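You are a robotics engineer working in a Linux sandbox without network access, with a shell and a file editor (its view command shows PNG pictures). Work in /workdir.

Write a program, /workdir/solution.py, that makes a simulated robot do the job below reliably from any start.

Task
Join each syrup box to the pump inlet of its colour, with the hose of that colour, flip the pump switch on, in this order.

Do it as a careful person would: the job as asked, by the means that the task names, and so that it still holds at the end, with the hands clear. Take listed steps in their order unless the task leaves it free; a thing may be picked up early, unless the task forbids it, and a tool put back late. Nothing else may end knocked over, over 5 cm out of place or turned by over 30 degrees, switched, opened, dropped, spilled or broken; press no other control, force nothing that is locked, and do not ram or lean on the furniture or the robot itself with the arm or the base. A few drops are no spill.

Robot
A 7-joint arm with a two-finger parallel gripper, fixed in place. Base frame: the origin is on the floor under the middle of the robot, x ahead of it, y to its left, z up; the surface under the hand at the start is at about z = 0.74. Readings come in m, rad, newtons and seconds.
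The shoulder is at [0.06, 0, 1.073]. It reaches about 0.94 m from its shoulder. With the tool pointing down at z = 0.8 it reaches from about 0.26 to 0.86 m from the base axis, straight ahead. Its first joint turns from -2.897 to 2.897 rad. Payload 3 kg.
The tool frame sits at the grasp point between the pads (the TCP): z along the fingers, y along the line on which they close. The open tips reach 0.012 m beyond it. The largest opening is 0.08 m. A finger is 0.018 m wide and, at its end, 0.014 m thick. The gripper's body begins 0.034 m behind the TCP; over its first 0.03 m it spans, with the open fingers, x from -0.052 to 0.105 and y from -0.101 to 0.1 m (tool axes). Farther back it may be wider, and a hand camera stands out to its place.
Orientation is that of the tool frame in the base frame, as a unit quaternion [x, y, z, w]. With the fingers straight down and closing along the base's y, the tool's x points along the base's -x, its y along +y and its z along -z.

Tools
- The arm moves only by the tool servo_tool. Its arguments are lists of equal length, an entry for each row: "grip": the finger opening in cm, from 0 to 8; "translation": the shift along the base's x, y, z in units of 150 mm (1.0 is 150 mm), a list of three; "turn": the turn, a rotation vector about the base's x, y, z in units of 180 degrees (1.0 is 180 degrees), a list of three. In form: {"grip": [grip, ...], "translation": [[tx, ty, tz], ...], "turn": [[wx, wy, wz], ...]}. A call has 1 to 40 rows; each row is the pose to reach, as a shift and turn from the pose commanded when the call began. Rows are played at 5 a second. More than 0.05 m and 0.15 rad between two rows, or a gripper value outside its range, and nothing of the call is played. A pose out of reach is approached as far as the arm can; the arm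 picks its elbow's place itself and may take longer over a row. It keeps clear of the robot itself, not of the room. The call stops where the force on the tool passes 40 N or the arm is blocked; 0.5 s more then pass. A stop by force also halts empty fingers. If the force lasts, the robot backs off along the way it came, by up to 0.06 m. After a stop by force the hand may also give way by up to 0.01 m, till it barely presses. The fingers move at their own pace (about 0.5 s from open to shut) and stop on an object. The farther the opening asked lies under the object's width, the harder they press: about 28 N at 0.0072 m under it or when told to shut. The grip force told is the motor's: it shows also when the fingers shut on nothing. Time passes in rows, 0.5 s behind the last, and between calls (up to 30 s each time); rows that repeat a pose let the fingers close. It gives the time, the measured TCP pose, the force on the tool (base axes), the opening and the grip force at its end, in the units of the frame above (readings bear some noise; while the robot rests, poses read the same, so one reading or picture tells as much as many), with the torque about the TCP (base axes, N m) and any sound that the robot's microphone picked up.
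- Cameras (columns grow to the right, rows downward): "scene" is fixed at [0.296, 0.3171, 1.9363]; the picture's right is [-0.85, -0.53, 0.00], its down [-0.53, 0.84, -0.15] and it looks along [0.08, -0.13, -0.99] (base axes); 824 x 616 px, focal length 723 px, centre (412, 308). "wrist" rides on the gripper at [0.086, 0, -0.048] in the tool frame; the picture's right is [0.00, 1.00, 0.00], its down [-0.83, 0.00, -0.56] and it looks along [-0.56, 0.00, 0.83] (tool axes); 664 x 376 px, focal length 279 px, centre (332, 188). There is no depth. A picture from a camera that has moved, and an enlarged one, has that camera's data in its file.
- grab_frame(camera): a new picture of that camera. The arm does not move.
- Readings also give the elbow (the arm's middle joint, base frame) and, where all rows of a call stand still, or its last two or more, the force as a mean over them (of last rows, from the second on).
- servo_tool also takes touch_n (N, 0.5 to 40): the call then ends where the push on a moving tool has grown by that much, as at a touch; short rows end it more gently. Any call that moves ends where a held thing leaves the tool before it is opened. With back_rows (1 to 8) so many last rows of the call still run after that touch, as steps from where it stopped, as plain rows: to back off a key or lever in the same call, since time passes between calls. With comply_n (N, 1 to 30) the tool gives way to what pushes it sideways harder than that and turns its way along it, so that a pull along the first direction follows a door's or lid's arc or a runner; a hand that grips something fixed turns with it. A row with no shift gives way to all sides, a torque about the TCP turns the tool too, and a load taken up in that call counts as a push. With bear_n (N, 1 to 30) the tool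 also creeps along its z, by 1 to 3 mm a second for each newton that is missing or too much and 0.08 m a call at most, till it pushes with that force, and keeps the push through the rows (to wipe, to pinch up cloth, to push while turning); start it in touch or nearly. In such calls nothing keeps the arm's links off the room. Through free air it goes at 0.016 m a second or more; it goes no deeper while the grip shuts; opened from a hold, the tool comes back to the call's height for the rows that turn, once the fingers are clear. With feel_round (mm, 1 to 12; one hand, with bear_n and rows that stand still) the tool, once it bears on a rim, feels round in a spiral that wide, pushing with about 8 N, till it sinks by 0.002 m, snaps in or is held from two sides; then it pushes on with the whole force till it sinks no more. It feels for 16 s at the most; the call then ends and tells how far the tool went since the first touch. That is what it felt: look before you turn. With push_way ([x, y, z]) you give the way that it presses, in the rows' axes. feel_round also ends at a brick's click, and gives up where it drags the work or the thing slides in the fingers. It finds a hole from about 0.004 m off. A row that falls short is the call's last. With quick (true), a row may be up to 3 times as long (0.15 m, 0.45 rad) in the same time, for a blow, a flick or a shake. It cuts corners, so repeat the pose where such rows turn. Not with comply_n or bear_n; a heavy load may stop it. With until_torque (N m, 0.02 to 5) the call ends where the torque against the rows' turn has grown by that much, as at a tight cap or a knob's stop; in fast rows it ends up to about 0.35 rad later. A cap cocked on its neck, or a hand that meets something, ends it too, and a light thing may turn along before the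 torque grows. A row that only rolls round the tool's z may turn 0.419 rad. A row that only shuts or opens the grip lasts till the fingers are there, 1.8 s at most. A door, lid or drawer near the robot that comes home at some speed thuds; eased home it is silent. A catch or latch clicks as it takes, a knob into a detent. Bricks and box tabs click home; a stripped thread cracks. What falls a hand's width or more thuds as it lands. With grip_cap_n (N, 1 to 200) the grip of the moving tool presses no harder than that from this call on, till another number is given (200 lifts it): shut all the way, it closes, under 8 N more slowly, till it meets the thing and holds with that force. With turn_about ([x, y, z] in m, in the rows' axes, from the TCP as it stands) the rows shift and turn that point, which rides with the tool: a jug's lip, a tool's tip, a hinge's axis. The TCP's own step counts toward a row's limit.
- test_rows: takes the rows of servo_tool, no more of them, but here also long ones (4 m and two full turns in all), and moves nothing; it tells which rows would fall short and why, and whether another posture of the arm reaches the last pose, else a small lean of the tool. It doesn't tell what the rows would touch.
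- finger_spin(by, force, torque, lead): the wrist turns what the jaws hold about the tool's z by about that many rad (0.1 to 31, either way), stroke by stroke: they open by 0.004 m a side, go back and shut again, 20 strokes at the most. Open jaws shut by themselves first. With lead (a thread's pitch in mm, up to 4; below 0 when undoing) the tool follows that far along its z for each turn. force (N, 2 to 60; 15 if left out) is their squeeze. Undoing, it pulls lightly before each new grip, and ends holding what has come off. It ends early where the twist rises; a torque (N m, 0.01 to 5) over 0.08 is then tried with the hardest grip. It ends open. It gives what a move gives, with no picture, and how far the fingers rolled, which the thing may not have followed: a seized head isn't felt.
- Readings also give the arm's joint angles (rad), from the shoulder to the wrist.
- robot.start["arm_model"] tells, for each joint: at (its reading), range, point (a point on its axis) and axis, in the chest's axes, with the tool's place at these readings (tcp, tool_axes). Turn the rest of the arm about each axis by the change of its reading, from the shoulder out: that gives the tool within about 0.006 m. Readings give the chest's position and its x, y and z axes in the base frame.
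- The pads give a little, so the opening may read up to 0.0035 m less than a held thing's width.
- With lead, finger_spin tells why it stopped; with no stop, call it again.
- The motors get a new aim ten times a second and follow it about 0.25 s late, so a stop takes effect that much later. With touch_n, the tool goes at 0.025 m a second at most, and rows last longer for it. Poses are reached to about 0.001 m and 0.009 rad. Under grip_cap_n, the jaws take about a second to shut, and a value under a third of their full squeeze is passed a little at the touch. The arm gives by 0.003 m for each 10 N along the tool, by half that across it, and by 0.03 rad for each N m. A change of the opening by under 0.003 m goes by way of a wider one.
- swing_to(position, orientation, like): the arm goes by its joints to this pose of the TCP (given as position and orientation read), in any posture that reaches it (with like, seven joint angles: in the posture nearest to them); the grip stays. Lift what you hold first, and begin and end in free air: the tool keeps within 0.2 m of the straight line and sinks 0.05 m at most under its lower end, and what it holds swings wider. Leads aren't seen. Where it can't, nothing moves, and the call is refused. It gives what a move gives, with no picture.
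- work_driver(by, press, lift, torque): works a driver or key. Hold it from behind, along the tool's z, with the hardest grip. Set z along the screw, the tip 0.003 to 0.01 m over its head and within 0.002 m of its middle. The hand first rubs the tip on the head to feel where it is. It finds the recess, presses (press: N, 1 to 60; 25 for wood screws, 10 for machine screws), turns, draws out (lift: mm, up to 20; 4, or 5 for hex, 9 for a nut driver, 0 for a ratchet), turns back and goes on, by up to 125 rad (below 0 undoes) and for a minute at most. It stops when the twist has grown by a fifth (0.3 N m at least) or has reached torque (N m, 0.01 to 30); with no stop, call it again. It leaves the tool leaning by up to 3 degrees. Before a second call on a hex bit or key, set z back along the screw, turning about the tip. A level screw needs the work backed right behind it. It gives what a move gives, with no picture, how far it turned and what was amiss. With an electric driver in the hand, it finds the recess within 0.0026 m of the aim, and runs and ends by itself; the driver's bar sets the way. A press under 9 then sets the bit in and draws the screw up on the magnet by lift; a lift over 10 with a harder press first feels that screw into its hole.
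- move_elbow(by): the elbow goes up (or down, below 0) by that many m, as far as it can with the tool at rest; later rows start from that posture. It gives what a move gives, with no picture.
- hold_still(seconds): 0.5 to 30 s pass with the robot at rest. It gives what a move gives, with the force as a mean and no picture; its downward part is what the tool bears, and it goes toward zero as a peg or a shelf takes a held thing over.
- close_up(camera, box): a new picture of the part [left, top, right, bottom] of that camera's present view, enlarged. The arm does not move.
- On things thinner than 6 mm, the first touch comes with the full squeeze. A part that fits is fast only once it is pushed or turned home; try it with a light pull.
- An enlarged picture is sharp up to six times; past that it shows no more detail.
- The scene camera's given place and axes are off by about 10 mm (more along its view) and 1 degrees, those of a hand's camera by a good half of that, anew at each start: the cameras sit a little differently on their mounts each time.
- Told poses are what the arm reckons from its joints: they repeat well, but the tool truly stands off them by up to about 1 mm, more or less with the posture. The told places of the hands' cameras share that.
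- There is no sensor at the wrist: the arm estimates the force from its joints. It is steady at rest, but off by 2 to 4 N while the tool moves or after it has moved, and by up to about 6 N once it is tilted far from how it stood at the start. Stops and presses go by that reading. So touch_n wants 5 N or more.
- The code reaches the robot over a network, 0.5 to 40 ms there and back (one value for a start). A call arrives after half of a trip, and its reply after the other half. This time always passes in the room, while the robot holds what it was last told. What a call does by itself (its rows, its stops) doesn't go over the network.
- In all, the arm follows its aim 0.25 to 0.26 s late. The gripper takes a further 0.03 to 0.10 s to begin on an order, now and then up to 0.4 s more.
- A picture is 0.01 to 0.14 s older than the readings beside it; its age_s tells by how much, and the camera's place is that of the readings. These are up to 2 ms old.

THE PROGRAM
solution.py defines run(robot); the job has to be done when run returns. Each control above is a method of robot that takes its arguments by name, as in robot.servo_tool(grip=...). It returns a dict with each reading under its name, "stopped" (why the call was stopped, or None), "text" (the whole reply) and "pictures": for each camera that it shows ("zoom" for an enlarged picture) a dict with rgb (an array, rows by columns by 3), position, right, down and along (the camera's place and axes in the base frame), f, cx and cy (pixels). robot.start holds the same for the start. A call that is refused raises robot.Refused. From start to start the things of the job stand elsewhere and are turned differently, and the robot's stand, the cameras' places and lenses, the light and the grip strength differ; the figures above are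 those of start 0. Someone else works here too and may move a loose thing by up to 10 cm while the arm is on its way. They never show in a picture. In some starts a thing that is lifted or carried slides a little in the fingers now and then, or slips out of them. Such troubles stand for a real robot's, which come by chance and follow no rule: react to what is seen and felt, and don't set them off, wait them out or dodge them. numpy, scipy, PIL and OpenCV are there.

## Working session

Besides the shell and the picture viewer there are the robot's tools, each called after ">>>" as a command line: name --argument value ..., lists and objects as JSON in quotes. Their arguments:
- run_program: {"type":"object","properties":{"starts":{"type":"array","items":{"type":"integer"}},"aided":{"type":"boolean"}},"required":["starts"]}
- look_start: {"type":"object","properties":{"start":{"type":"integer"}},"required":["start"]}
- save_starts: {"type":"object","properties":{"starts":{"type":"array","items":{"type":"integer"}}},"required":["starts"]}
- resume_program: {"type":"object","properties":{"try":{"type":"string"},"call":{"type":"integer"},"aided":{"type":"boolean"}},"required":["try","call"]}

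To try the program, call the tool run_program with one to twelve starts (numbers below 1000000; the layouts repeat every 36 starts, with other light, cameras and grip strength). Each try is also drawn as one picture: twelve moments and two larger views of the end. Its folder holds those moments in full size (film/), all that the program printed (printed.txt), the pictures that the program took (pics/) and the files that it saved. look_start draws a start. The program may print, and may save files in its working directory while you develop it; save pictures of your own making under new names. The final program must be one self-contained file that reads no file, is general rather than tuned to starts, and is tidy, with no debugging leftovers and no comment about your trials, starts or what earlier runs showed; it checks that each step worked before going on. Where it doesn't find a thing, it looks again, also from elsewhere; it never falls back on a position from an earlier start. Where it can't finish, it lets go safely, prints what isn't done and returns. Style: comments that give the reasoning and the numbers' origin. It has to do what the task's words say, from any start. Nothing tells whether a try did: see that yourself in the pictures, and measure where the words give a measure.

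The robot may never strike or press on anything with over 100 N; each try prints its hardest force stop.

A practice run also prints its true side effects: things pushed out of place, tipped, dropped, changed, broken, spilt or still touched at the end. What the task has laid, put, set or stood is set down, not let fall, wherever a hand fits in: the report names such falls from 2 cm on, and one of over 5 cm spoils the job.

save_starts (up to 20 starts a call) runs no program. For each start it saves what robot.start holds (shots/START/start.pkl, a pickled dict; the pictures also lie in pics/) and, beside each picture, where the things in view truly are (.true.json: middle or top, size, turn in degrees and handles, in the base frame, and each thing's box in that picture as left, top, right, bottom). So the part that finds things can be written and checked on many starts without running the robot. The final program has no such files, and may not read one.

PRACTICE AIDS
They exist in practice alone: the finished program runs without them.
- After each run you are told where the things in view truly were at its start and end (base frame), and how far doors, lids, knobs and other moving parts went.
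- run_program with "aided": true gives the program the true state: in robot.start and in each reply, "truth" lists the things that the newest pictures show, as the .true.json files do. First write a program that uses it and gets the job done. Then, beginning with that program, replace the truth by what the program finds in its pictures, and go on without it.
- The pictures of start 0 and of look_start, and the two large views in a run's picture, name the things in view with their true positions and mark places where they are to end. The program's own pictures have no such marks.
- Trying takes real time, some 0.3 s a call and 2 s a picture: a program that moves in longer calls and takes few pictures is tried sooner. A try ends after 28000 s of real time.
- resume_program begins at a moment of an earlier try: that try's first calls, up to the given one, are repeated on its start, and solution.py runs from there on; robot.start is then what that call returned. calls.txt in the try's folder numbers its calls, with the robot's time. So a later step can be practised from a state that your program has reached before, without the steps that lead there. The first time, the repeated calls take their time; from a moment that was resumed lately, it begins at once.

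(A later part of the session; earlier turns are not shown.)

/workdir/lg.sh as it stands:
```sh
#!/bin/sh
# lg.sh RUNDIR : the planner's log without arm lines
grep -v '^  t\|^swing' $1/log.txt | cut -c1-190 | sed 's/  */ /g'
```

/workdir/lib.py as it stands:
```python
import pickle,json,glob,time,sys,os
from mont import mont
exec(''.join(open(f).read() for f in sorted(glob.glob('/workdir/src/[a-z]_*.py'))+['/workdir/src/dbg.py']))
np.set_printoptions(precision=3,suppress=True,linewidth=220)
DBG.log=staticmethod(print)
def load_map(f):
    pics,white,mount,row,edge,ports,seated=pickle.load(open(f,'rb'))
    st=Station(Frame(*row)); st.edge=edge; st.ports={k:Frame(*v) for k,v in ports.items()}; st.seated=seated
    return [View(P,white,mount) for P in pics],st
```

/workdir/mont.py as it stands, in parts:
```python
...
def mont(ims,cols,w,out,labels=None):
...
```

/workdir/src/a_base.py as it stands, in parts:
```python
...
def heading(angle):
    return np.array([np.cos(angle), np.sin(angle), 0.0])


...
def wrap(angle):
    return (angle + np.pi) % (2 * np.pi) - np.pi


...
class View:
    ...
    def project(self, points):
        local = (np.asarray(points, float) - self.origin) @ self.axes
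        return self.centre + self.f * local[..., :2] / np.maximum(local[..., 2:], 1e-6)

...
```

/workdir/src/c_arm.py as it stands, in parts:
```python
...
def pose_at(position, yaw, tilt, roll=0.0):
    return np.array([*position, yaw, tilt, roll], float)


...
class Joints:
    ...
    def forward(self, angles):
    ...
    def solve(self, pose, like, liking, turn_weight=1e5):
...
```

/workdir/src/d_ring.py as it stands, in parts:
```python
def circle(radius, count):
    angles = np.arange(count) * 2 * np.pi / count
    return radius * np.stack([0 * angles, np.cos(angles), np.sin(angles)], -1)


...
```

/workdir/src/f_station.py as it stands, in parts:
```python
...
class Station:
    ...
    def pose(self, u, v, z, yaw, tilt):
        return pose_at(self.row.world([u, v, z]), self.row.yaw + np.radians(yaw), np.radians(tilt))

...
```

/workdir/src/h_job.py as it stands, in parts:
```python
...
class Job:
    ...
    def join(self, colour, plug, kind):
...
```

View /workdir/start0/pics/000_scene.png

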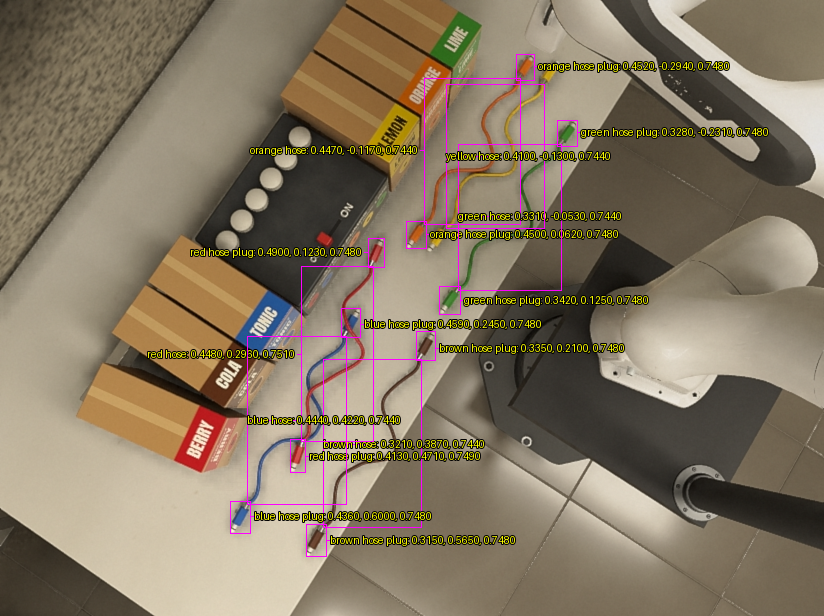

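```bash
cd /workdir && ls runs/014_start33 runs/014_start33/film runs; ./lg.sh runs/014_start33; ls shots/0 shots/0/pics; cat shots/0/pics/*scene*.true.json | head -c 3000
```

```text
runs:
002_start1
004_start0
005_start2
006_start0
007_start0
008_start0
009_start0
009_start23
009_start33
009_start4
009_start6
009_start8
010_start6
011_start6
012_start6
013_start33
014_start33
015_start33
016_start33

runs/014_start33:
calls.txt
d000_map.pkl
d004_map.pkl
d005_map.pkl
d006_map.pkl
d007_map.pkl
d008_map.pkl
d009_map.pkl
d010_map.pkl
d011_map.pkl
d012_map.pkl
d013_map.pkl
d017_map.pkl
d018_map.pkl
film
film.png
h001_held.png
h002_carried.png
h003_stuck.png
h014_held.png
h015_carried.png
h016_stuck.png
log.txt
m000.png
m004.png
m005.png
m006.png
m007.png
m008.png
m009.png
m010.png
m011.png
m012.png
m013.png
m017.png
m018.png
pics
printed.txt
solution.py

runs/014_start33/film:
00_0s.png
01_19s.png
02_42s.png
03_59s.png
04_81s.png
05_105s.png
06_123s.png
07_157s.png
08_184s.png
09_218s.png
10_269s.png
11_309s.png
cal 24 [2.9 1.7 4.5] [ 0.13 -0.12 -0.39] [0.52534888 0.2498021 0.00172317] 0.09140790989679848 [170. 158. 140.]
box yellow 60 [-0.0003 -0.1725] yaw -0.4 med 0.08
box orange 60 [-0.0003 -0.2625] yaw 0.1 med 0.12
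box green 60 [-3.000e-04 -3.524e-01] yaw 0.5 med 0.10
box red 60 [-0.0262 0.3544] yaw 19.4 med 0.12
box brown 60 [1.000e-04 2.621e-01] yaw 0.0 med 0.14
box blue 60 [1.000e-04 1.722e-01] yaw 0.5 med 0.09
push 1 19.394987312394505 0.021234807139773028
box blue 60 [0.0005 0.1718] yaw 0.3 med 0.08
box brown 60 [0.0005 0.2618] yaw 0.0 med 0.12
box red 60 [-0.0218 0.3698] yaw 14.7 med 0.09
edge -0.23899999999999993
MAP m000
pick? red inlet [-0.156 0.106] yaw -86 clear 0.056 beside 0.007 0 True
pick? brown inlet [-0.194 0.089] yaw -96 clear 0.088 beside 0.003 0 True
pick? blue inlet [-0.094 0.015] yaw -86 clear -0.005 beside 0.021 0 True
JOIN red inlet
fit red [0.3681 0.3585 0.7507] [-84.1 -2.8] bias -0.94 n [54, 52] agree 53.0
aim ('red', 'inlet') 35 [ 0.1 -0. 0.1] 36
SEATED ('red', 'inlet')
MAP m004
pick? brown inlet [-0.192 0.075] yaw -88 clear 0.048 beside 0.045 0 True
pick? blue inlet [-0.094 0.016] yaw -92 clear -0.008 beside 0.019 0 True
JOIN brown inlet
refused it found no way there; nothing moved
TROUBLE a swing was refused: it found no way there; nothing moved
MAP m005
pick? brown inlet [-0.192 0.075] yaw -90 clear 0.047 beside 0.045 1 True
pick? blue inlet [-0.094 0.015] yaw -89 clear -0.006 beside 0.020 0 True
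JOIN brown inlet
refused it found no way there; nothing moved
TROUBLE a swing was refused: it found no way there; nothing moved
MAP m006
pick? brown inlet [-0.192 0.074] yaw -88 clear 0.047 beside 0.045 2 True
pick? blue inlet [-0.094 0.016] yaw -89 clear -0.005 beside 0.021 0 True
shift? brown cost 1.4 missing 0.00 plug [-0.192 0.074] -88 to [-0.156 0.024] turn 30 grip [-0.196 0.105] [-80. 0.]
shift? blue cost 2.8 missing 0.00 plug [-0.094 0.016] -89 to [-0.119 0.016] turn 60 grip [-0.101 0.062] [58. 25.]
SHIFT blue
MAP m007
pick? brown inlet [-0.229 0.074] yaw -90 clear 0.084 beside 0.042 0 True
pick? blue inlet [-0.154 -0.011] yaw -81 clear 0.022 beside 0.000 0 True
JOIN brown inlet
refused it found no way there; nothing moved
TROUBLE a swing was refused: it found no way there; nothing moved
MAP m008
pick? blue inlet [-0.154 -0.01 ] yaw -81 clear 0.021 beside 0.000 0 True
shift? brown cost 4.9 missing 0.20 plug [-0.409 0.176] -149 to [-0.094 0.026] turn 90 grip [-0.229 0.284] [31. 0.]
shift? blue cost 1.6 missing 0.00 plug [-0.154 -0.01 ] -81 to [-0.169 0.015] turn 15 grip [-0.162 0.023] [-75. 0.]
SHIFT blue
MAP m009
pick? blue inlet [-0.18 0.008] yaw -87 clear 0.038 beside 0.015 0 True
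JOIN blue inlet
refused it found no way there; nothing moved
TROUBLE a swing was refused: it found no way there; nothing moved
MAP m010
pick? brown inlet [-0.23 0.074] yaw -90 clear 0.085 beside 0.018 1 True
pick? blue inlet [-0.18 0.009] yaw -86 clear 0.038 beside 0.015 1 True
JOIN blue inlet
refused it found no way there; nothing moved
TROUBLE a swing was refused: it found no way there; nothing moved
MAP m011
pick? brown inlet [-0.229 0.073] yaw -90 clear 0.084 beside 0.017 1 True
pick? blue inlet [-0.18 0.008] yaw -88 clear 0.037 beside 0.016 2 True
JOIN brown inlet
refused it found no way there; nothing moved
TROUBLE a swing was refused: it found no way there; nothing moved
MAP m012
pick? blue inlet [-0.18 0.009] yaw -85 clear 0.039 beside 0.015 2 True
shift? brown cost 3.7 missing 0.20 plug [-0.409 0.176] -149 to [-0.119 -0.024] turn 75 grip [-0.225 0.287] [36. 0.]
shift? blue cost 0.9 missing 0.00 plug [-0.18 0.009] -85 to [-0.119 -0.016] turn 45 grip [-0.187 0.04 ] [-67. 0.]
SHIFT blue
MAP m013
pick? blue inlet [-0.127 -0.032] yaw -66 clear 0.024 beside 0.018 0 True
JOIN blue inlet
fit blue [0.3948 0.2217 0.7497] [-63.7 -3.8] bias -0.92 n [55, 53] agree 53.5
refused it found no way there; nothing moved
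aim ('blue', 'inlet') 37 [ 0. -0.1 0.2] 40
SEATED ('blue', 'inlet')
MAP m017
shift? brown cost 3.5 missing 0.20 plug [-0.402 0.165] -145 to [-0.169 0.04 ] turn 75 grip [-0.233 0.282] [34. 0.]
SHIFT brown
MAP m018
shots/0:
pics
start.pkl

shots/0/pics:
000_scene.json
000_scene.png
000_scene.true.json
000_wrist.json
000_wrist.png
000_wrist.true.json
{"time_s": 0.0, "things": [{"name": "brown hose", "centre": [0.321, 0.387, 0.744], "corners": [[0.317, 0.541, 0.748], [0.317, 0.541, 0.748], [0.334, 0.234, 0.748], [0.334, 0.234, 0.748]], "top_z": 0.748, "box": [323, 359, 421, 527]}, {"name": "brown hose plug", "centre": [0.315, 0.565, 0.748], "size": [0.016, 0.016, 0.052], "yaw": 3.0, "tilt": 90, "foot_top_z": [0.74, 0.756], "box": [306, 524, 326, 556]}, {"name": "brown hose plug", "centre": [0.335, 0.21, 0.748], "size": [0.016, 0.016, 0.052], "yaw": -177.0, "tilt": 90, "foot_top_z": [0.74, 0.756], "box": [416, 331, 435, 360]}, {"name": "orange hose", "centre": [0.447, -0.117, 0.744], "corners": [[0.45, 0.038, 0.748], [0.45, 0.038, 0.748], [0.452, -0.27, 0.748], [0.452, -0.27, 0.748]], "top_z": 0.748, "box": [424, 78, 520, 224]}, {"name": "orange hose plug", "centre": [0.45, 0.062, 0.748], "size": [0.016, 0.016, 0.052], "yaw": 0.0, "tilt": 90, "foot_top_z": [0.74, 0.756], "box": [406, 221, 426, 248]}, {"name": "orange hose plug", "centre": [0.452, -0.294, 0.748], "size": [0.016, 0.016, 0.052], "yaw": -180.0, "tilt": 90, "foot_top_z": [0.74, 0.756], "box": [516, 54, 534, 80]}, {"name": "red hose", "centre": [0.448, 0.296, 0.751], "corners": [[0.419, 0.448, 0.75], [0.419, 0.448, 0.75], [0.486, 0.147, 0.748], [0.486, 0.147, 0.748]], "top_z": 0.76, "box": [301, 266, 373, 441]}, {"name": "red hose plug", "centre": [0.413, 0.471, 0.749], "size": [0.016, 0.016, 0.052], "yaw": 15.0, "tilt":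 87, "foot_top_z": [0.738, 0.76], "box": [290, 439, 305, 472]}, {"name": "red hose plug", "centre": [0.49, 0.123, 0.748], "size": [0.016, 0.016, 0.052], "yaw": -170.0, "tilt": 90, "foot_top_z": [0.738, 0.758], "box": [368, 238, 384, 267]}, {"name": "green hose", "centre": [0.331, -0.053, 0.744], "corners": [[0.341, 0.101, 0.748], [0.329, -0.207, 0.748], [0.329, -0.207, 0.748], [0.341, 0.101, 0.748]], "top_z": 0.748, "box": [458, 144, 561, 290]}, {"name": "green hose plug", "centre": [0.342, 0.125, 0.748], "size": [0.016, 0.016, 0.052], "yaw": -2.0, "tilt": 90, "foot_top_z": [0.74, 0.756], "box": [439, 286, 460, 314]}, {"name": "green hose plug", "centre": [0.328, -0.231, 0.748], "size": [0.016, 0.016, 0.052], "yaw": 178.0, "tilt": 90, "foot_top_z": [0.74, 0.756], "box": [557, 120, 577, 146]}, {"name": "blue hose", "centre": [0.444, 0.422, 0.744], "corners": [[0.438, 0.577, 0.748], [0.438, 0.577, 0.748], [0.458, 0.269, 0.748], [0.458, 0.269, 0.748]], "top_z": 0.748, "box": [247, 336, 346, 504]}, {"name": "blue hose plug", "centre": [0.436, 0.6, 0.748], "size": [0.016, 0.016, 0.052], "yaw": 4.0, "tilt": 90, "foot_top_z": [0.74, 0.756], "box": [230, 501, 250, 533]}, {"name": "blue hose plug", "centre": [0.459, 0.245, 0.748], "size": [0.016, 0.016, 0.052], "yaw": -176.0, "tilt": 90, "foot_top_z": [0.74, 0.756], "box": [341, 308, 360, 337]}, {"name": "yellow hose", "centre": [0.41, -0.13, 0.744], "corners": [[0.416, 0.024, 0.748], [0.411, -0.284, 0.748], [0.411, -0.284, 0.748], [0.416, 0.024, 0.748]], "top_z": 0.748, "box"
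```

```bash
cd /workdir && python3 mont.py tmp/m.png 1 1300 runs/014_start33/m000.png runs/014_start33/m004.png runs/014_start33/m007.png runs/014_start33/m013.png runs/014_start33/m017.png; cat mont.py; cat t_lay.py | head -40
```

```text
import sys,cv2,numpy as np
def mont(ims,cols,w,out,labels=None):
    t=[]
    for i,im in enumerate(ims):
        if isinstance(im,str): im=cv2.imread(im)
        h=int(im.shape[0]*w/im.shape[1])
        im=cv2.resize(im,(w,h),interpolation=cv2.INTER_AREA if w<im.shape[1] else cv2.INTER_CUBIC)
        if labels: cv2.putText(im,str(labels[i]),(4,16),0,0.55,(255,255,0),2)
        t.append(im)
    H=max(a.shape[0] for a in t)
    t=[np.pad(a,((0,H-a.shape[0]),(0,0),(0,0))) for a in t]
    while len(t)%cols: t.append(np.zeros_like(t[0]))
    cv2.imwrite(out,np.vstack([np.hstack(t[i:i+cols]) for i in range(0,len(t),cols)]))
if __name__=='__main__':
    import os
    f=sys.argv[4:]
    mont(f,int(sys.argv[2]),int(sys.argv[3]),sys.argv[1],[os.path.basename(x)[:14] for x in f])
import pickle,json,glob
for f in 'a_base'.split(): exec(open(f'src/{f}.py').read())
rows=pickle.load(open('rows.pkl','rb'))
ims=[]
for s in range(36):
    o,y=rows[s]; y=np.round(y/(np.pi/4))*np.pi/4
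    F=Frame(o,y)
    T=json.load(open(f'shots/{s}/pics/000_scene.true.json'))['things']
    P=[(t['name'].split()[0],F.local(t['centre']),np.degrees(wrap(np.radians(t['yaw']+90)-y)),np.linalg.norm(t['centre'][:2])) for t in T if 'plug' in t['name']]
    near=sorted(P,key=lambda p:-p[1][0])[:4]
    print(s,'%.2f %.2f'%tuple(F.axes.T[:2]@o),' | '.join('%s %d,%d %d'%(n[:2],p[0]*1e3,p[1]*1e3,a) for n,p,a,r in near),'| umin %d rmin %.2f rmax %.2f zmax %.3f'%(min(p[1][0] for p in P)*1e3,min(p[3] for p in P),max(p[3] for p in P),max(p[1][2] for p in P)))
```

View /workdir/tmp/m.png

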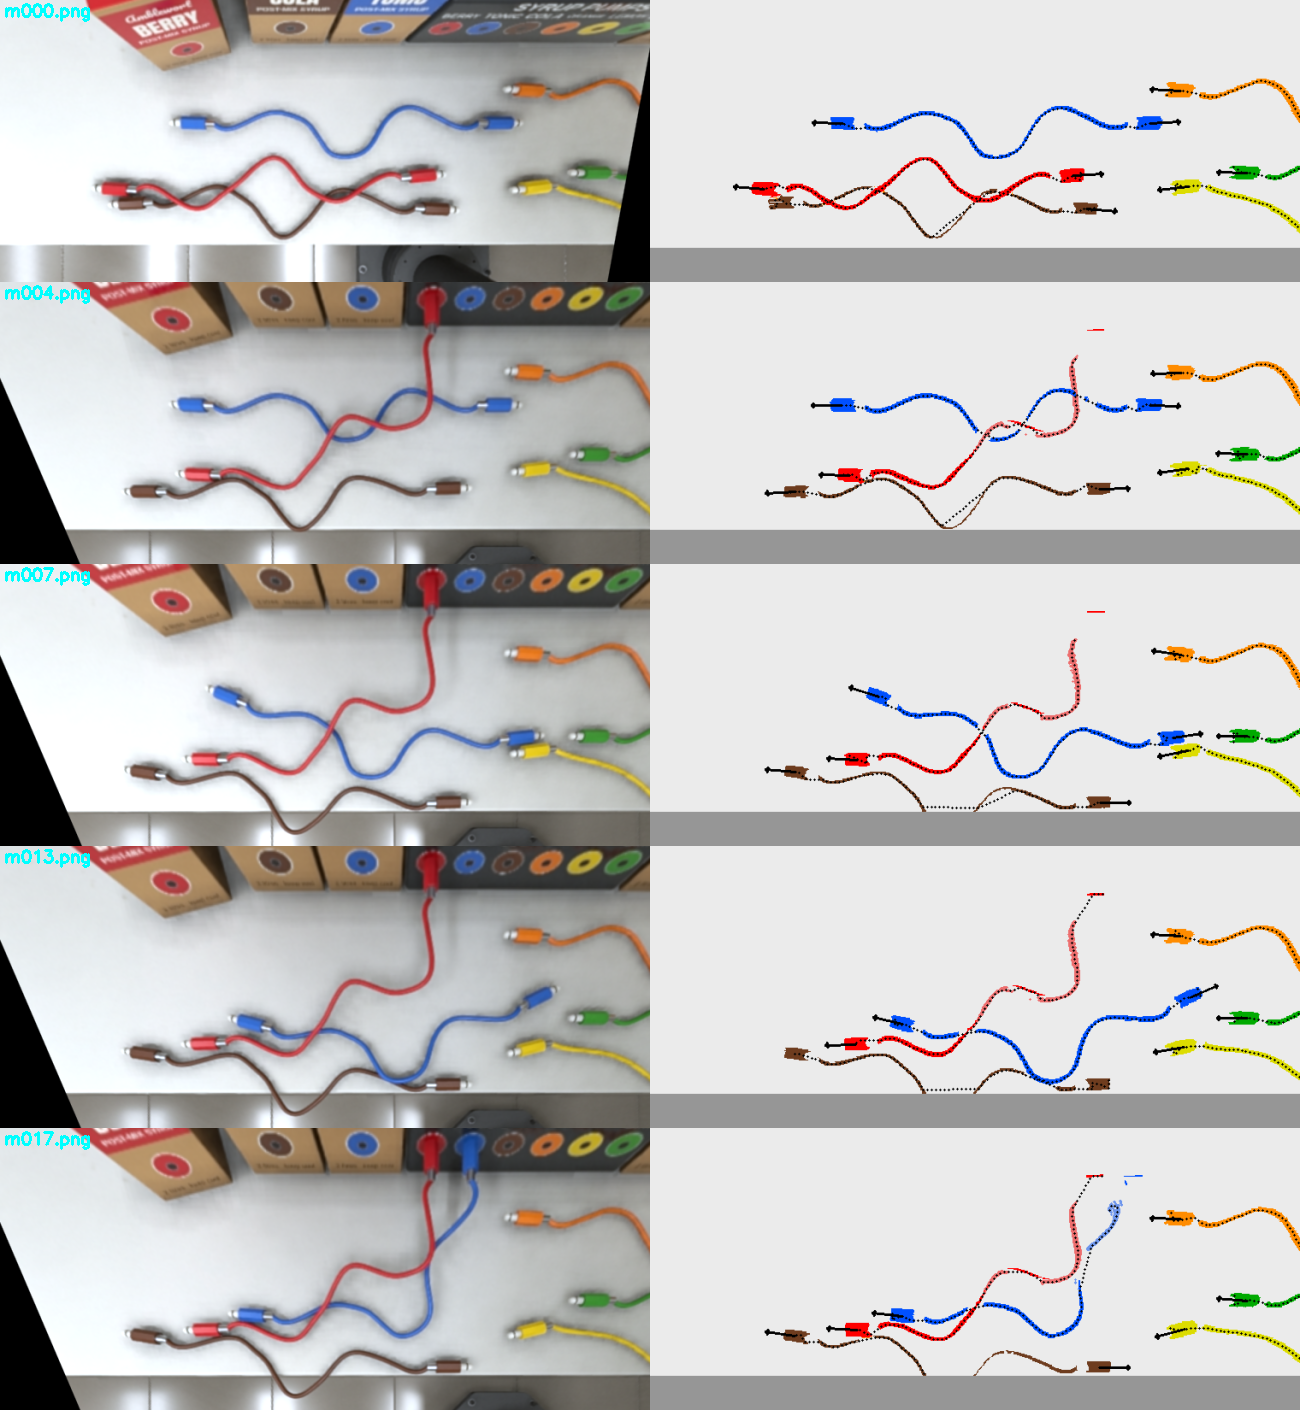

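```bash
cd /workdir && python3 -c "
import pickle,numpy as np
np.set_printoptions(precision=3,suppress=True,linewidth=200)
s=pickle.load(open('shots/33/start.pkl','rb'))
m=s['arm_model']
for k in m: print(k,np.array(m[k]))
"; cat e10.py; cat runs/016_start33/log.txt | cut -c1-220; cat runs/015_start33/log.txt | cut -c1-220
```

```text
at [-0.042 -0.29  -0.028  2.216 -0.009  1.216 -0.066]
range [[-2.862  2.862]
 [-1.728  1.728]
 [-2.862  2.862]
 [ 0.105  3.037]
 [-2.862  2.862]
 [-0.576  3.124]
 [-3.648  2.077]]
point [[ 0.06   0.     0.   ]
 [ 0.06   0.     0.   ]
 [-0.03   0.004  0.303]
 [ 0.049 -0.002  0.326]
 [ 0.436 -0.028  0.27 ]
 [ 0.436 -0.028  0.27 ]
 [ 0.524 -0.034  0.163]]
axis [[ 0.     0.     1.   ]
 [ 0.042  0.999  0.   ]
 [-0.285  0.012  0.958]
 [ 0.068  0.998  0.008]
 [ 0.936 -0.061 -0.348]
 [ 0.065  0.998  0.   ]
 [-0.     0.    -1.   ]]
slides [False False False False False False False]
tcp [ 0.524 -0.034  0.063]
tool_axes [[-1. -0.  0.]
 [-0.  1.  0.]
 [-0.  0. -1.]]
def run(robot):
    arm=Arm(robot); J=arm.joints; rad=np.radians
    rng=np.random.default_rng(1); out=[]
    for az,r,z in ((0,0.45,1.0),(50,0.45,1.0),(-30,0.6,1.0)):
        p=SHOULDER*[1,1,0]+r*heading(rad(az))+z*UP
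        for sgn in (1,-1):
            g=pose_at(p,rad(az),0.0)
            q,m=J.posture([g],arm.angles)
            def sw(q):
                P,R,_=J.forward(q)
                try:
                    arm.reply=robot.swing_to(position=P.tolist(),orientation=Rotation.from_matrix(R).as_quat().tolist(),like=q.tolist())
                    return abs(arm.angles-q).max()
                except robot.Refused as e: return -1
            sw(q)
            for k in range(9):
                Jc=J.forward(q)[2]; n=np.linalg.svd(Jc)[2][-1]
                n=n*np.sign(n[4] if k==0 else n@last)*(sgn if k==0 else 1); last=n
                q,m=J.solve(g,q+0.35*n,np.ones(7))
                res=sw(q)
                DBG.log(az,sgn,np.round(q,2).tolist(),'m %.2f'%m,'res %.2f'%res,arm.reply['elbow'] if res>=0 else '')
                if res<0 or m<0: break
            sw(J.posture([g],np.zeros(7))[0])
0 1 [-0.24, -0.2, 0.24, 2.49, 0.06, 0.85, -0.05] m 0.55 res 0.02 [0.08, 0.014, 1.3989]
0 1 [-0.48, -0.22, 0.48, 2.49, 0.13, 0.86, -0.1] m 0.55 res 0.08 [0.0799, 0.0271, 1.3979]
0 1 [-0.72, -0.26, 0.71, 2.48, 0.22, 0.87, -0.17] m 0.55 res 0.04 [0.08, 0.0489, 1.395]
0 1 [-0.94, -0.32, 0.92, 2.48, 0.33, 0.89, -0.25] m 0.56 res 0.06 [0.0812, 0.0741, 1.39]
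0 1 [-1.13, -0.43, 1.1, 2.47, 0.48, 0.94, -0.36] m 0.57 res 0.06 [0.0829, 0.1068, 1.381]
0 1 [-1.27, -0.58, 1.23, 2.45, 0.65, 1.02, -0.49] m 0.59 res 0.05 [0.088, 0.1528, 1.3603]
0 1 [-1.38, -0.78, 1.29, 2.43, 0.83, 1.15, -0.62] m 0.61 res 0.07 [0.095, 0.2, 1.3291]
0 1 [-1.46, -0.99, 1.31, 2.4, 0.99, 1.31, -0.73] m 0.63 res 0.08 [0.1069, 0.247, 1.282]
0 1 [-1.54, -1.22, 1.3, 2.38, 1.14, 1.5, -0.81] m 0.51 res 0.03 [0.132, 0.2949, 1.192]
0 -1 [0.24, -0.2, -0.24, 2.49, -0.06, 0.85, 0.05] m 0.55 res 0.07 [0.079, -0.0108, 1.3988]
0 -1 [0.48, -0.22, -0.48, 2.49, -0.13, 0.86, 0.1] m 0.55 res 0.04 [0.0791, -0.0301, 1.398]
0 -1 [0.72, -0.26, -0.71, 2.48, -0.22, 0.87, 0.17] m 0.55 res 0.01 [0.0799, -0.0531, 1.395]
0 -1 [0.94, -0.32, -0.93, 2.48, -0.33, 0.89, 0.25] m 0.56 res 0.06 [0.081, -0.074, 1.3902]
0 -1 [1.13, -0.43, -1.1, 2.47, -0.48, 0.94, 0.36] m 0.57 res 0.06 [0.0831, -0.107, 1.3813]
0 -1 [1.27, -0.58, -1.23, 2.45, -0.65, 1.02, 0.49] m 0.59 res 0.06 [0.0871, -0.151, 1.3608]
0 -1 [1.38, -0.78, -1.29, 2.43, -0.83, 1.15, 0.62] m 0.61 res 0.05 [0.1009, -0.2272, 1.304]
0 -1 [1.46, -0.99, -1.31, 2.4, -0.99, 1.31, 0.72] m 0.63 res 0.08 [0.106, -0.2461, 1.283]
0 -1 [1.54, -1.22, -1.3, 2.38, -1.14, 1.5, 0.81] m 0.51 res 0.09 [0.1219, -0.282, 1.2248]
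50 1 [0.63, -0.2, 0.24, 2.49, 0.06, 0.85, -0.05] m 0.55 res 0.02 [0.061, 0.0241, 1.3989]
50 1 [0.39, -0.22, 0.48, 2.49, 0.13, 0.86, -0.1] m 0.55 res 0.02 [0.0481, 0.0351, 1.398]
50 1 [0.16, -0.26, 0.71, 2.48, 0.22, 0.87, -0.17] m 0.55 res 0.05 [0.0351, 0.0461, 1.3951]
50 1 [-0.06, -0.32, 0.92, 2.48, 0.33, 0.89, -0.25] m 0.56 res 0.00 [0.011, 0.0701, 1.3879]
50 1 [-0.25, -0.43, 1.1, 2.47, 0.48, 0.94, -0.36] m 0.57 res 0.01 [-0.0159, 0.095, 1.3758]
50 1 [-0.4, -0.58, 1.22, 2.45, 0.65, 1.02, -0.49] m 0.59 res 0.04 [-0.0409, 0.121, 1.3589]
50 1 [-0.51, -0.78, 1.29, 2.43, 0.83, 1.15, -0.62] m 0.61 res 0.06 [-0.0727, 0.157, 1.3271]
50 1 [-0.59, -0.99, 1.31, 2.4, 0.99, 1.31, -0.73] m 0.63 res -1.00 
50 -1 [1.11, -0.2, -0.24, 2.49, -0.06, 0.85, 0.05] m 0.55 res 0.02 [0.0831, 0.006, 1.3992]
50 -1 [1.35, -0.22, -0.48, 2.49, -0.13, 0.86, 0.1] m 0.55 res 0.09 [0.093, -0.0012, 1.398]
50 -1 [1.59, -0.26, -0.71, 2.48, -0.22, 0.87, 0.17] m 0.55 res 0.03 [0.1121, -0.017, 1.395]
50 -1 [1.81, -0.32, -0.92, 2.48, -0.33, 0.89, 0.25] m 0.56 res 0.09 [0.1261, -0.028, 1.392]
50 -1 [2.0, -0.43, -1.1, 2.47, -0.48, 0.94, 0.36] m 0.57 res 0.07 [0.1543, -0.049, 1.382]
50 -1 [2.14, -0.58, -1.22, 2.45, -0.65, 1.02, 0.49] m 0.59 res 0.07 [0.191, -0.0752, 1.363]
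50 -1 [2.25, -0.78, -1.29, 2.43, -0.83, 1.15, 0.62] m 0.61 res 0.07 [0.236, -0.102, 1.3281]
50 -1 [2.34, -0.99, -1.31, 2.4, -0.99, 1.31, 0.73] m 0.53 res 0.09 [0.278, -0.1219, 1.2838]
50 -1 [2.41, -1.22, -1.3, 2.38, -1.14, 1.5, 0.81] m 0.45 res 0.10 [0.3148, -0.1331, 1.2279]
-30 1 [-0.29, 0.23, -0.25, 1.96, 0.07, 0.95, -0.05] m 1.08 res 0.02 [0.198, -0.064, 1.362]
-30 1 [-0.06, 0.26, -0.49, 1.96, 0.15, 0.96, -0.1] m 1.08 res 0.03 [0.206, -0.05, 1.3611]
-30 1 [0.16, 0.3, -0.73, 1.96, 0.24, 0.97, -0.16] m 1.08 res 0.00 [0.2189, -0.0301, 1.357]
-30 1 [0.36, 0.38, -0.96, 1.95, 0.36, 1.0, -0.24] m 1.09 res 0.06 [0.2282, -0.0141, 1.3521]
-30 1 [0.51, 0.5, -1.15, 1.94, 0.52, 1.05, -0.35] m 1.10 res 0.04 [0.248, 0.0161, 1.3391]
-30 1 [0.61, 0.66, -1.31, 1.92, 0.71, 1.14, -0.46] m 1.07 res 0.00 [0.2769, 0.0552, 1.311]
-30 1 [0.66, 0.85, -1.45, 1.9, 0.9, 1.27, -0.56] m 0.88 res 0.06 [0.2958, 0.0779, 1.2851]
-30 1 [0.67, 1.06, -1.57, 1.88, 1.08, 1.42, -0.64] m 0.67 res 0.07 [0.3201, 0.101, 1.2429]
-30 1 [0.66, 1.27, -1.68, 1.86, 1.25, 1.59, -0.7] m 0.46 res 0.07 [0.3411, 0.116, 1.194]
-30 -1 [-0.76, 0.23, 0.25, 1.96, -0.07, 0.95, 0.05] m 1.08 res 0.02 [0.1839, -0.0878, 1.3623]
-30 -1 [-0.99, 0.26, 0.49, 1.96, -0.15, 0.96, 0.1] m 1.08 res 0.01 [0.1749, -0.1039, 1.36]
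-30 -1 [-1.21, 0.3, 0.73, 1.96, -0.24, 0.97, 0.16] m 1.08 res 0.04 [0.167, -0.1192, 1.3579]
-30 -1 [-1.41, 0.37, 0.96, 1.95, -0.36, 1.0, 0.24] m 1.09 res 0.03 [0.1551, -0.1428, 1.351]
-30 -1 [-1.56, 0.49, 1.15, 1.94, -0.52, 1.05, 0.35] m 1.10 res 0.05 [0.141, -0.1698, 1.3401]
-30 -1 [-1.66, 0.66, 1.31, 1.92, -0.71, 1.14, 0.46] m 1.07 res 0.05 [0.1249, -0.2049, 1.319]
-30 -1 [-1.71, 0.85, 1.45, 1.9, -0.9, 1.27, 0.56] m 0.88 res 0.06 [0.111, -0.2419, 1.286]
-30 -1 [-1.72, 1.06, 1.57, 1.88, -1.08, 1.42, 0.64] m 0.67 res 0.02 [0.0999, -0.288, 1.223]
-30 -1 [-1.7, 1.27, 1.68, 1.86, -1.25, 1.59, 0.7] m 0.46 res 0.08 [0.1, -0.2999, 1.1961]cat: runs/015_start33/log.txt: No such file or directory
```

```bash
cd /workdir && python3 t_lay.py
```

```text
0 0.52 0.15 re -30,-27 -80 | bl -61,94 -86 | or -68,-444 -90 | or -70,-88 90 | umin -205 rmin 0.36 rmax 0.74 zmax 0.749
1 0.55 0.08 or 9,-446 -80 | bl -43,31 -89 | bl -52,387 91 | or -53,-96 99 | umin -168 rmin 0.42 rmax 0.69 zmax 0.748
2 0.55 0.10 bl -17,105 -87 | bl -36,461 93 | or -40,-419 -82 | or -58,-65 86 | umin -183 rmin 0.37 rmax 0.76 zmax 0.749
3 0.49 0.30 bl 4,34 -87 | bl -16,389 93 | or -33,-26 84 | or -48,-380 -90 | umin -161 rmin 0.36 rmax 0.84 zmax 0.748
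4 0.62 -0.20 or -30,-434 -89 | or -35,-79 91 | bl -37,111 -105 | ye -88,10 86 | umin -209 rmin 0.44 rmax 0.87 zmax 0.748
5 0.57 0.16 bl -33,31 -83 | or -49,-107 88 | or -59,-463 -92 | bl -69,386 96 | umin -205 rmin 0.37 rmax 0.74 zmax 0.748
6 0.57 0.20 or -56,-42 86 | bl -60,70 -85 | or -78,-397 -94 | bl -91,425 95 | umin -195 rmin 0.42 rmax 0.79 zmax 0.748
7 0.63 0.25 or -37,-456 -83 | bl -38,30 -88 | bl -51,386 91 | or -79,-103 96 | umin -212 rmin 0.44 rmax 0.86 zmax 0.748
8 0.74 0.09 or -48,-22 85 | bl -58,413 83 | or -79,-376 -95 | bl -94,59 -96 | umin -215 rmin 0.55 rmax 0.85 zmax 0.748
9 0.62 0.14 bl -44,393 90 | bl -45,38 -90 | or -45,-398 -86 | or -74,-43 94 | umin -208 rmin 0.45 rmax 0.79 zmax 0.748
10 0.52 0.19 or -32,4 86 | bl -42,384 81 | or -55,-350 -94 | re -66,493 83 | umin -193 rmin 0.39 rmax 0.82 zmax 0.749
11 0.55 0.10 or -9,-52 86 | or -31,-408 -93 | bl -33,38 -88 | bl -45,395 91 | umin -187 rmin 0.40 rmax 0.71 zmax 0.748
12 0.60 0.16 or -5,-459 -88 | or -15,-103 91 | bl -29,39 -88 | bl -43,395 91 | umin -172 rmin 0.47 rmax 0.79 zmax 0.748
13 0.66 0.16 or -9,-411 -88 | or -20,-55 91 | re -86,106 -89 | re -91,462 90 | umin -185 rmin 0.52 rmax 0.84 zmax 0.748
14 0.61 0.21 or -28,-387 -85 | or -42,-32 91 | bl -49,391 89 | bl -54,36 -91 | umin -192 rmin 0.45 rmax 0.82 zmax 0.748
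15 0.52 0.20 or 6,-444 -80 | or -55,-94 99 | bl -77,359 77 | re -78,58 93 | umin -204 rmin 0.35 rmax 0.81 zmax 0.749
16 0.57 0.25 bl -27,15 -81 | or -68,-448 -89 | or -75,-92 90 | bl -82,367 99 | umin -203 rmin 0.41 rmax 0.82 zmax 0.748
17 0.57 0.15 re -8,456 72 | or -26,-97 81 | bl -33,338 83 | bl -67,-16 -95 | umin -210 rmin 0.38 rmax 0.83 zmax 0.748
18 0.52 0.24 or -21,-449 -85 | or -51,-95 95 | bl -70,453 86 | bl -86,101 -87 | umin -192 rmin 0.39 rmax 0.83 zmax 0.749
19 0.57 0.11 or -8,-467 -82 | bl -29,-16 -84 | or -57,-114 98 | bl -64,338 96 | umin -207 rmin 0.36 rmax 0.68 zmax 0.748
20 0.57 0.16 or -31,-460 -87 | or -48,-104 93 | bl -51,0 -87 | bl -71,355 95 | umin -203 rmin 0.39 rmax 0.72 zmax 0.748
21 0.62 0.13 or 45,-428 -74 | bl -23,442 90 | bl -24,86 -90 | or -50,-85 106 | umin -210 rmin 0.43 rmax 0.83 zmax 0.749
22 0.64 0.08 or -41,-40 88 | or -52,-395 -92 | bl -55,69 -87 | bl -72,425 93 | umin -220 rmin 0.44 rmax 0.76 zmax 0.753
23 0.51 0.20 or -26,-98 95 | re -60,-31 -85 | bl -73,445 -98 | ye -97,-66 93 | umin -193 rmin 0.34 rmax 0.78 zmax 0.748
24 0.67 0.14 re -28,143 -87 | bl -35,40 -82 | re -47,498 93 | or -74,-367 -89 | umin -168 rmin 0.52 rmax 0.89 zmax 0.749
25 0.66 0.16 or -24,-126 86 | bl -42,-12 -85 | or -45,-481 -93 | bl -64,343 90 | umin -178 rmin 0.49 rmax 0.81 zmax 0.748
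26 0.67 0.11 or 62,-464 -72 | bl -27,21 -85 | or -44,-125 108 | bl -57,376 95 | umin -191 rmin 0.51 rmax 0.81 zmax 0.748
27 0.61 0.16 bl -9,-2 -82 | or -26,-70 88 | or -38,-426 -91 | bl -51,351 96 | umin -193 rmin 0.45 rmax 0.75 zmax 0.748
28 0.62 0.20 re -25,134 -76 | or -45,-66 85 | or -73,-421 -95 | bl -75,395 85 | umin -179 rmin 0.46 rmax 0.85 zmax 0.748
29 0.52 0.16 or 50,-456 -76 | or -32,-110 103 | bl -37,78 -85 | bl -71,433 95 | umin -174 rmin 0.35 rmax 0.74 zmax 0.752
30 0.54 0.09 bl 1,60 -86 | or -14,-367 -84 | bl -17,416 93 | or -48,-13 96 | umin -177 rmin 0.37 rmax 0.73 zmax 0.748
31 0.67 0.15 or -51,-441 -85 | bl -55,44 -86 | or -79,-86 95 | bl -80,400 94 | umin -211 rmin 0.51 rmax 0.81 zmax 0.748
32 0.58 0.11 re -35,98 -89 | re -43,454 90 | or -68,-442 -89 | or -75,-86 90 | umin -214 rmin 0.42 rmax 0.78 zmax 0.748
33 0.49 0.26 or -22,-26 86 | or -42,-382 -93 | bl -60,363 88 | bl -60,5 -90 | umin -160 rmin 0.40 rmax 0.80 zmax 0.748
34 0.54 0.26 or -67,-441 -86 | bl -74,2 -86 | or -94,-86 94 | bl -95,354 94 | umin -220 rmin 0.39 rmax 0.81 zmax 0.748
35 0.57 0.19 or -57,-9 86 | bl -67,102 -89 | bl -72,458 90 | or -77,-365 -93 | umin -184 rmin 0.40 rmax 0.82 zmax 0.748
```

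```bash
cd /workdir && cat > t_pole.py <<'EOF'
from lib import *
ims=[]
for s in range(0,36,3):
    S=pickle.load(open(f'shots/{s}/start.pkl','rb'))
    v=View(S['pictures']['scene'])
    im=v.rgb[...,::-1].copy()
    for z in np.arange(0.74,1.5,0.05):
        p=v.project([-0.167,0.162,z]); cv2.circle(im,tuple(int(a) for a in p),3,(0,0,255),-1)
    ims.append(im); print(s,v.origin,S['elbow'])
mont(ims,4,400,'tmp/m.png')
EOF
python3 t_pole.py
```

```text
0 [0.296 0.317 1.936] [-0.0471, 0.0362, 1.3798]
3 [0.036 0.321 1.856] [-0.0321, -0.0029, 1.3859]
6 [0.555 0.017 1.897] [-0.0502, -0.013, 1.3801]
9 [0.161 0.52  1.912] [-0.0322, -0.018, 1.3863]
12 [0.065 0.47  2.177] [0.056, -0.001, 1.4001]
15 [ 0.186 -0.081  1.913] [0.0501, -0.004, 1.3991]
18 [0.131 0.546 1.875] [0.0771, 0.0049, 1.399]
21 [0.62  0.249 1.937] [-0.0242, 0.015, 1.3879]
24 [0.305 0.182 1.931] [0.059, -0.0211, 1.399]
27 [ 0.159 -0.18   1.919] [0.0021, -0.0139, 1.3941]
30 [ 0.595 -0.122  1.933] [-0.0569, 0.0059, 1.3781]
33 [0.171 0.328 1.925] [0.0489, -0.0021, 1.399]
```

View /workdir/tmp/m.png

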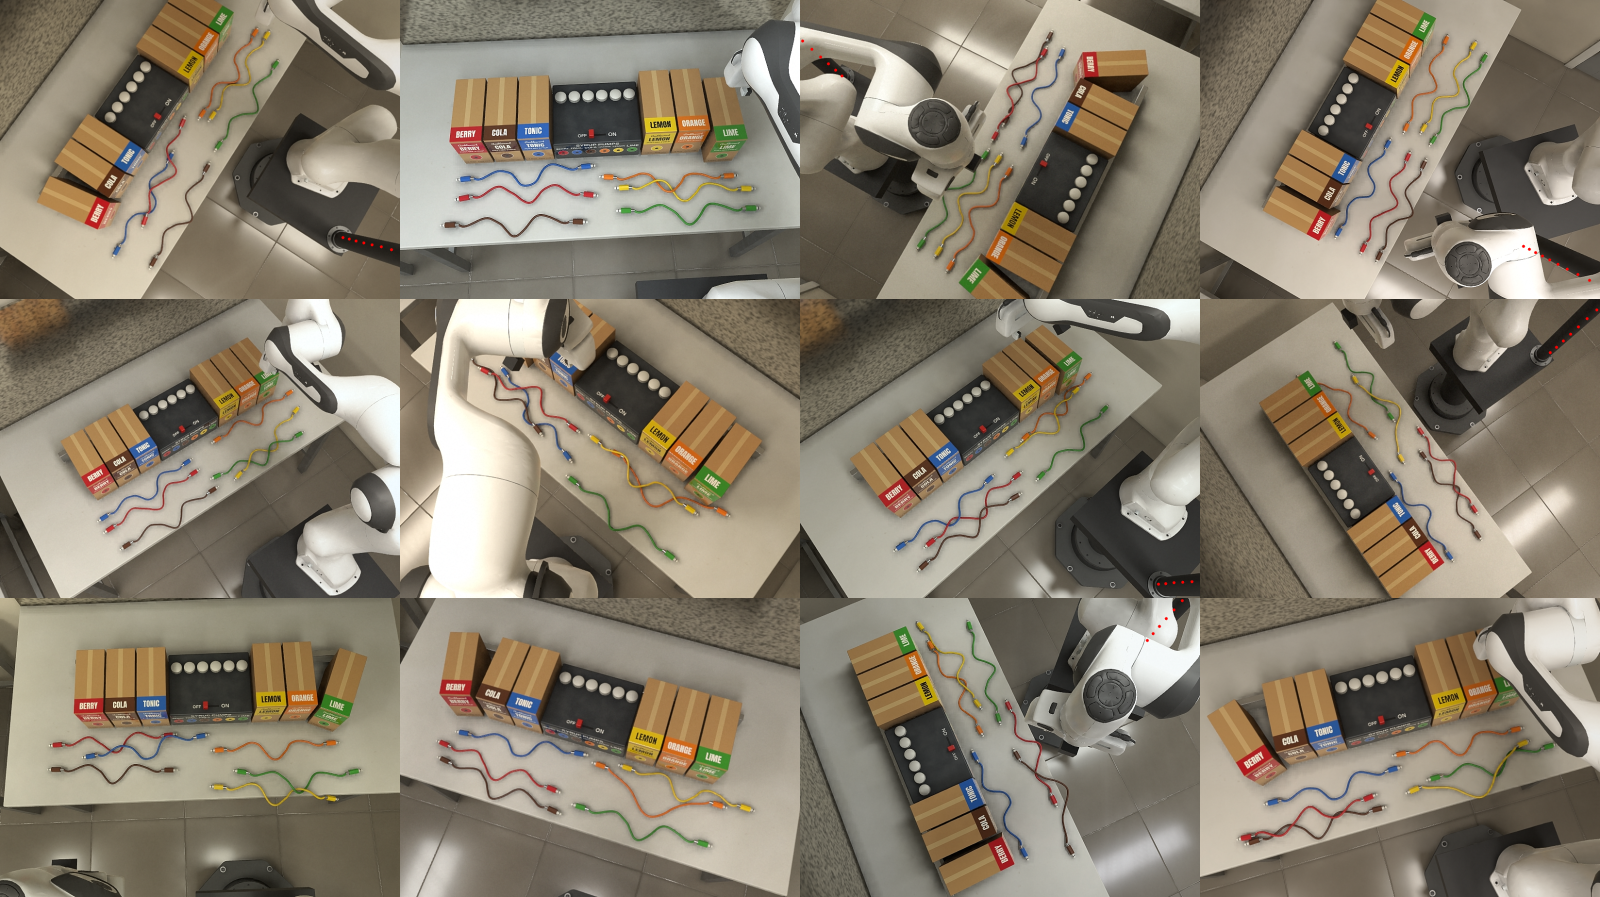

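```bash
cd /workdir && cat > t_reach.py <<'EOF'
from lib import *
S=pickle.load(open('shots/33/start.pkl','rb')); J=Joints(S)
MAST=np.array([-0.167,0.162])
def elbow(q):
    turns=Rotation.from_rotvec(J.axes*(q-J.zero)[:,None]).as_matrix()
    R,t=np.eye(3),np.zeros(3)
    for k in range(3):
        t=t+R@(J.points[k]-turns[k]@J.points[k]); R=R@turns[k]
    return R@J.points[3]+t
def manifold(pose):
    az=np.arctan2(pose[1],pose[0]-0.06)
    lo,hi=J.low.copy(),J.high.copy(); J.low=lo-10; J.high=hi+10
    q,_=J.solve(pose,np.array([az,0.3,0,2,0,0.9,az-pose[3]]),np.array([0,0,1.0,0,0.3,0,0]))
    out=[]
    for sgn in (1,-1):
        p=q.copy(); last=None
        for k in range(25):
            n=np.linalg.svd(J.forward(p)[2])[2][-1]; n=n*np.sign(n[4]*sgn if last is None else n@last); last=n
            p,m=J.solve(pose,p+0.15*n,np.ones(7))
            e=elbow(p)
            if m>0 and np.linalg.norm(e[:2]-MAST)>0.11 and e[2]>1.15: out.append((np.minimum(p-lo,hi-p).min(),p.copy(),e))
    J.low,J.high=lo,hi
    return max(out,key=lambda o:o[0]) if out else (-9,q,0)
for r,az in ((0.38,55),(0.42,45),(0.5,35),(0.6,25),(0.45,20)):
    for tilt in (0,20,30):
        row=[]
        for rel in (-120,-130,-140,-150,-160,-170):
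            p=pose_at(np.r_[0.06,0,0.756]+r*heading(np.radians(az)),np.radians(az+rel),np.radians(tilt))
            m,q,e=manifold(p); row.append('%d: %.2f'%(rel,m))
        print(r,az,tilt,' | '.join(row),q,e)
rows=pickle.load(open('rows.pkl','rb'))
rel=[]
for s in range(36):
    o,y=rows[s]; y=np.round(y/(np.pi/4))*np.pi/4
    for t in json.load(open(f'shots/{s}/pics/000_scene.true.json'))['things']:
        if 'plug' in t['name']:
            c=np.array(t['centre']); a=np.degrees(wrap(np.radians(t['yaw']+90)-np.arctan2(c[1],c[0]-0.06)))
            if a<-110: rel.append((int(a),s,t['name'][:2],round(float(np.hypot(c[0]-0.06,c[1])),2),int(np.degrees(np.arctan2(c[1],c[0]-0.06)))))
print(len(rel),sorted(rel))
EOF
python3 t_reach.py
```

```text
0.38 55 0 -120: 0.46 | -130: 0.46 | -140: 0.46 | -150: 0.46 | -160: 0.29 | -170: 0.11 [ 2.381  0.941 -1.102  2.581  1.565  0.805  1.964] [-0.09   0.245  1.229]
0.38 55 20 -120: 0.46 | -130: 0.34 | -140: 0.22 | -150: 0.13 | -160: 0.03 | -170: -0.12 [ 2.352  1.145 -1.177  2.408  1.216  1.185  2.199] [-0.098  0.267  1.174]
0.38 55 30 -120: 0.25 | -130: 0.17 | -140: 0.13 | -150: 0.03 | -160: -0.08 | -170: -0.19 [ 2.291  1.208 -1.174  2.293  1.076  1.344  2.263] [-0.085  0.281  1.155]
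0.42 45 0 -120: 0.57 | -130: 0.57 | -140: 0.57 | -150: 0.42 | -160: 0.24 | -170: 0.07 [ 2.187  1.091 -1.147  2.468  1.567  0.942  2.007] [-0.05   0.285  1.189]
0.42 45 20 -120: 0.57 | -130: 0.44 | -140: 0.27 | -150: 0.13 | -160: -0.03 | -170: -0.16 [ 2.082  1.158 -1.164  2.283  1.168  1.202  2.237] [-0.022  0.301  1.17 ]
0.42 45 30 -120: 0.41 | -130: 0.26 | -140: 0.11 | -150: -0.00 | -160: -0.11 | -170: -0.23 [ 2.018  1.216 -1.16   2.162  1.033  1.365  2.302] [-0.005  0.31   1.152]
0.5 35 0 -120: 0.80 | -130: 0.66 | -140: 0.50 | -150: 0.33 | -160: 0.15 | -170: -0.02 [ 1.843  1.152 -1.132  2.226  1.467  0.982  2.1  ] [0.05  0.312 1.169]
0.5 35 20 -120: 0.48 | -130: 0.34 | -140: 0.16 | -150: 0.02 | -160: -0.12 | -170: -0.25 [ 1.712  1.185 -1.122  2.013  1.076  1.244  2.329] [0.09  0.314 1.158]
0.5 35 30 -120: 0.32 | -130: 0.15 | -140: 0.04 | -150: -0.12 | -160: -0.24 | -170: -0.36 [ 1.599  1.161 -1.054  1.88   0.876  1.36   2.434] [0.123 0.308 1.161]
0.6 25 0 -120: 0.65 | -130: 0.52 | -140: 0.35 | -150: 0.17 | -160: -0.00 | -170: -0.18 [ 1.417  1.176 -1.054  1.884  1.297  0.985  2.252] [0.178 0.293 1.157]
0.6 25 20 -120: 0.31 | -130: 0.16 | -140: -0.02 | -150: -0.17 | -160: -0.31 | -170: -0.44 [ 1.207  1.147 -0.935  1.616  0.845  1.252  2.522] [0.231 0.265 1.158]
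0.6 25 30 -120: 0.10 | -130: -0.01 | -140: -0.18 | -150: -0.30 | -160: -0.47 | -170: -0.60 [ 1.016  1.112 -0.746  1.435  0.573  1.393  2.675] [0.271 0.234 1.158]
0.45 20 0 -120: 0.65 | -130: 0.65 | -140: 0.56 | -150: 0.39 | -160: 0.21 | -170: 0.04 [ 1.722  1.187 -1.176  2.379  1.57   1.027  2.039] [0.089 0.313 1.162]
0.45 20 20 -120: 0.55 | -130: 0.37 | -140: 0.23 | -150: 0.10 | -160: -0.04 | -170: -0.20 [ 1.563  1.146 -1.139  2.187  1.116  1.198  2.277] [0.137 0.302 1.171]
0.45 20 30 -120: 0.33 | -130: 0.23 | -140: 0.07 | -150: -0.04 | -160: -0.15 | -170: -0.27 [ 1.497  1.202 -1.133  2.06   0.984  1.366  2.345] [0.157 0.301 1.154]
75 [(-161, 33, 're', 0.77, 67), (-154, 23, 'bl', 0.72, 11), (-151, 18, 'br', 0.42, 49), (-150, 15, 'br', 0.46, 48), (-148, 3, 'br', 0.45, 53), (-144, 3, 're', 0.48, 43), (-143, 33, 'br', 0.43, 51), (-139, 15, 're', 0.7, 60), (-138, 15, 'bl', 0.37, 35), (-137, 10, 're', 0.48, 42), (-136, 17, 're', 0.47, -16), (-136, 34, 're', 0.46, -3), (-134, 34, 'br', 0.37, -4), (-132, 11, 'br', 0.4, 81), (-132, 18, 're', 0.42, 39), (-131, 35, 'br', 0.42, 38), (-130, 10, 'bl', 0.42, 31), (-129, 18, 'bl', 0.51, 42), (-128, 6, 'br', 0.47, 40), (-128, 16, 're', 0.51, 40), (-127, 16, 'br', 0.46, 41), (-126, 14, 'br', 0.46, 81), (-125, 5, 'br', 0.42, 82), (-125, 28, 'br', 0.5, 37), (-125, 33, 'bl', 0.46, 35), (-124, 0, 'br', 0.35, 37), (-124, 3, 'bl', 0.55, 37), (-124, 6, 're', 0.43, 34), (-124, 22, 'br', 0.42, 72), (-124, 25, 'br', 0.48, 28), (-124, 29, 'br', 0.41, 40), (-124, 31, 'br', 0.49, 76), (-123, 7, 'br', 0.53, 40), (-123, 10, 'br', 0.39, 39), (-123, 24, 'br', 0.55, 31), (-122, 28, 'bl', 0.51, 27), (-122, 35, 'bl', 0.53, 33), (-122, 35, 're', 0.48, 33), (-121, 7, 're', 0.53, 31), (-120, 14, 'bl', 0.59, 74), (-119, 13, 'br', 0.5, 28), (-119, 14, 're', 0.57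, 81), (-119, 21, 'br', 0.45, 28), (-118, 1, 'br', 0.4, 73), (-118, 2, 're', 0.49, 73), (-118, 20, 'br', 0.44, 78), (-117, 0, 'bl', 0.47, 31), (-117, 9, 'br', 0.45, 75), (-116, 6, 'bl', 0.53, 31), (-116, 12, 'br', 0.41, 26), (-116, 13, 're', 0.58, 27), (-116, 20, 're', 0.48, 73), (-116, 27, 'br', 0.39, -25), (-115, 7, 'bl', 0.6, 27), (-115, 11, 're', 0.44, 70), (-115, 22, 're', 0.49, 64), (-115, 27, 're', 0.46, -25), (-114, 29, 'bl', 0.49, 29), (-114, 32, 'br', 0.4, 30), (-114, 34, 'bl', 0.48, -17), (-113, 2, 'bl', 0.55, 71), (-113, 5, 're', 0.47, 72), (-113, 8, 'bl', 0.64, 62), (-113, 9, 're', 0.5, 71), (-113, 21, 're', 0.38, 21), (-113, 23, 'br', 0.35, -15), (-113, 24, 're', 0.65, 26), (-113, 29, 're', 0.41, 28), (-112, 2, 'br', 0.4, 68), (-112, 9, 'bl', 0.58, 67), (-112, 21, 'bl', 0.58, 22), (-112, 25, 're', 0.55, 24), (-112, 32, 're', 0.53, 23), (-111, 12, 're', 0.5, 23), (-110, 20, 'bl', 0.52, 68)]
```

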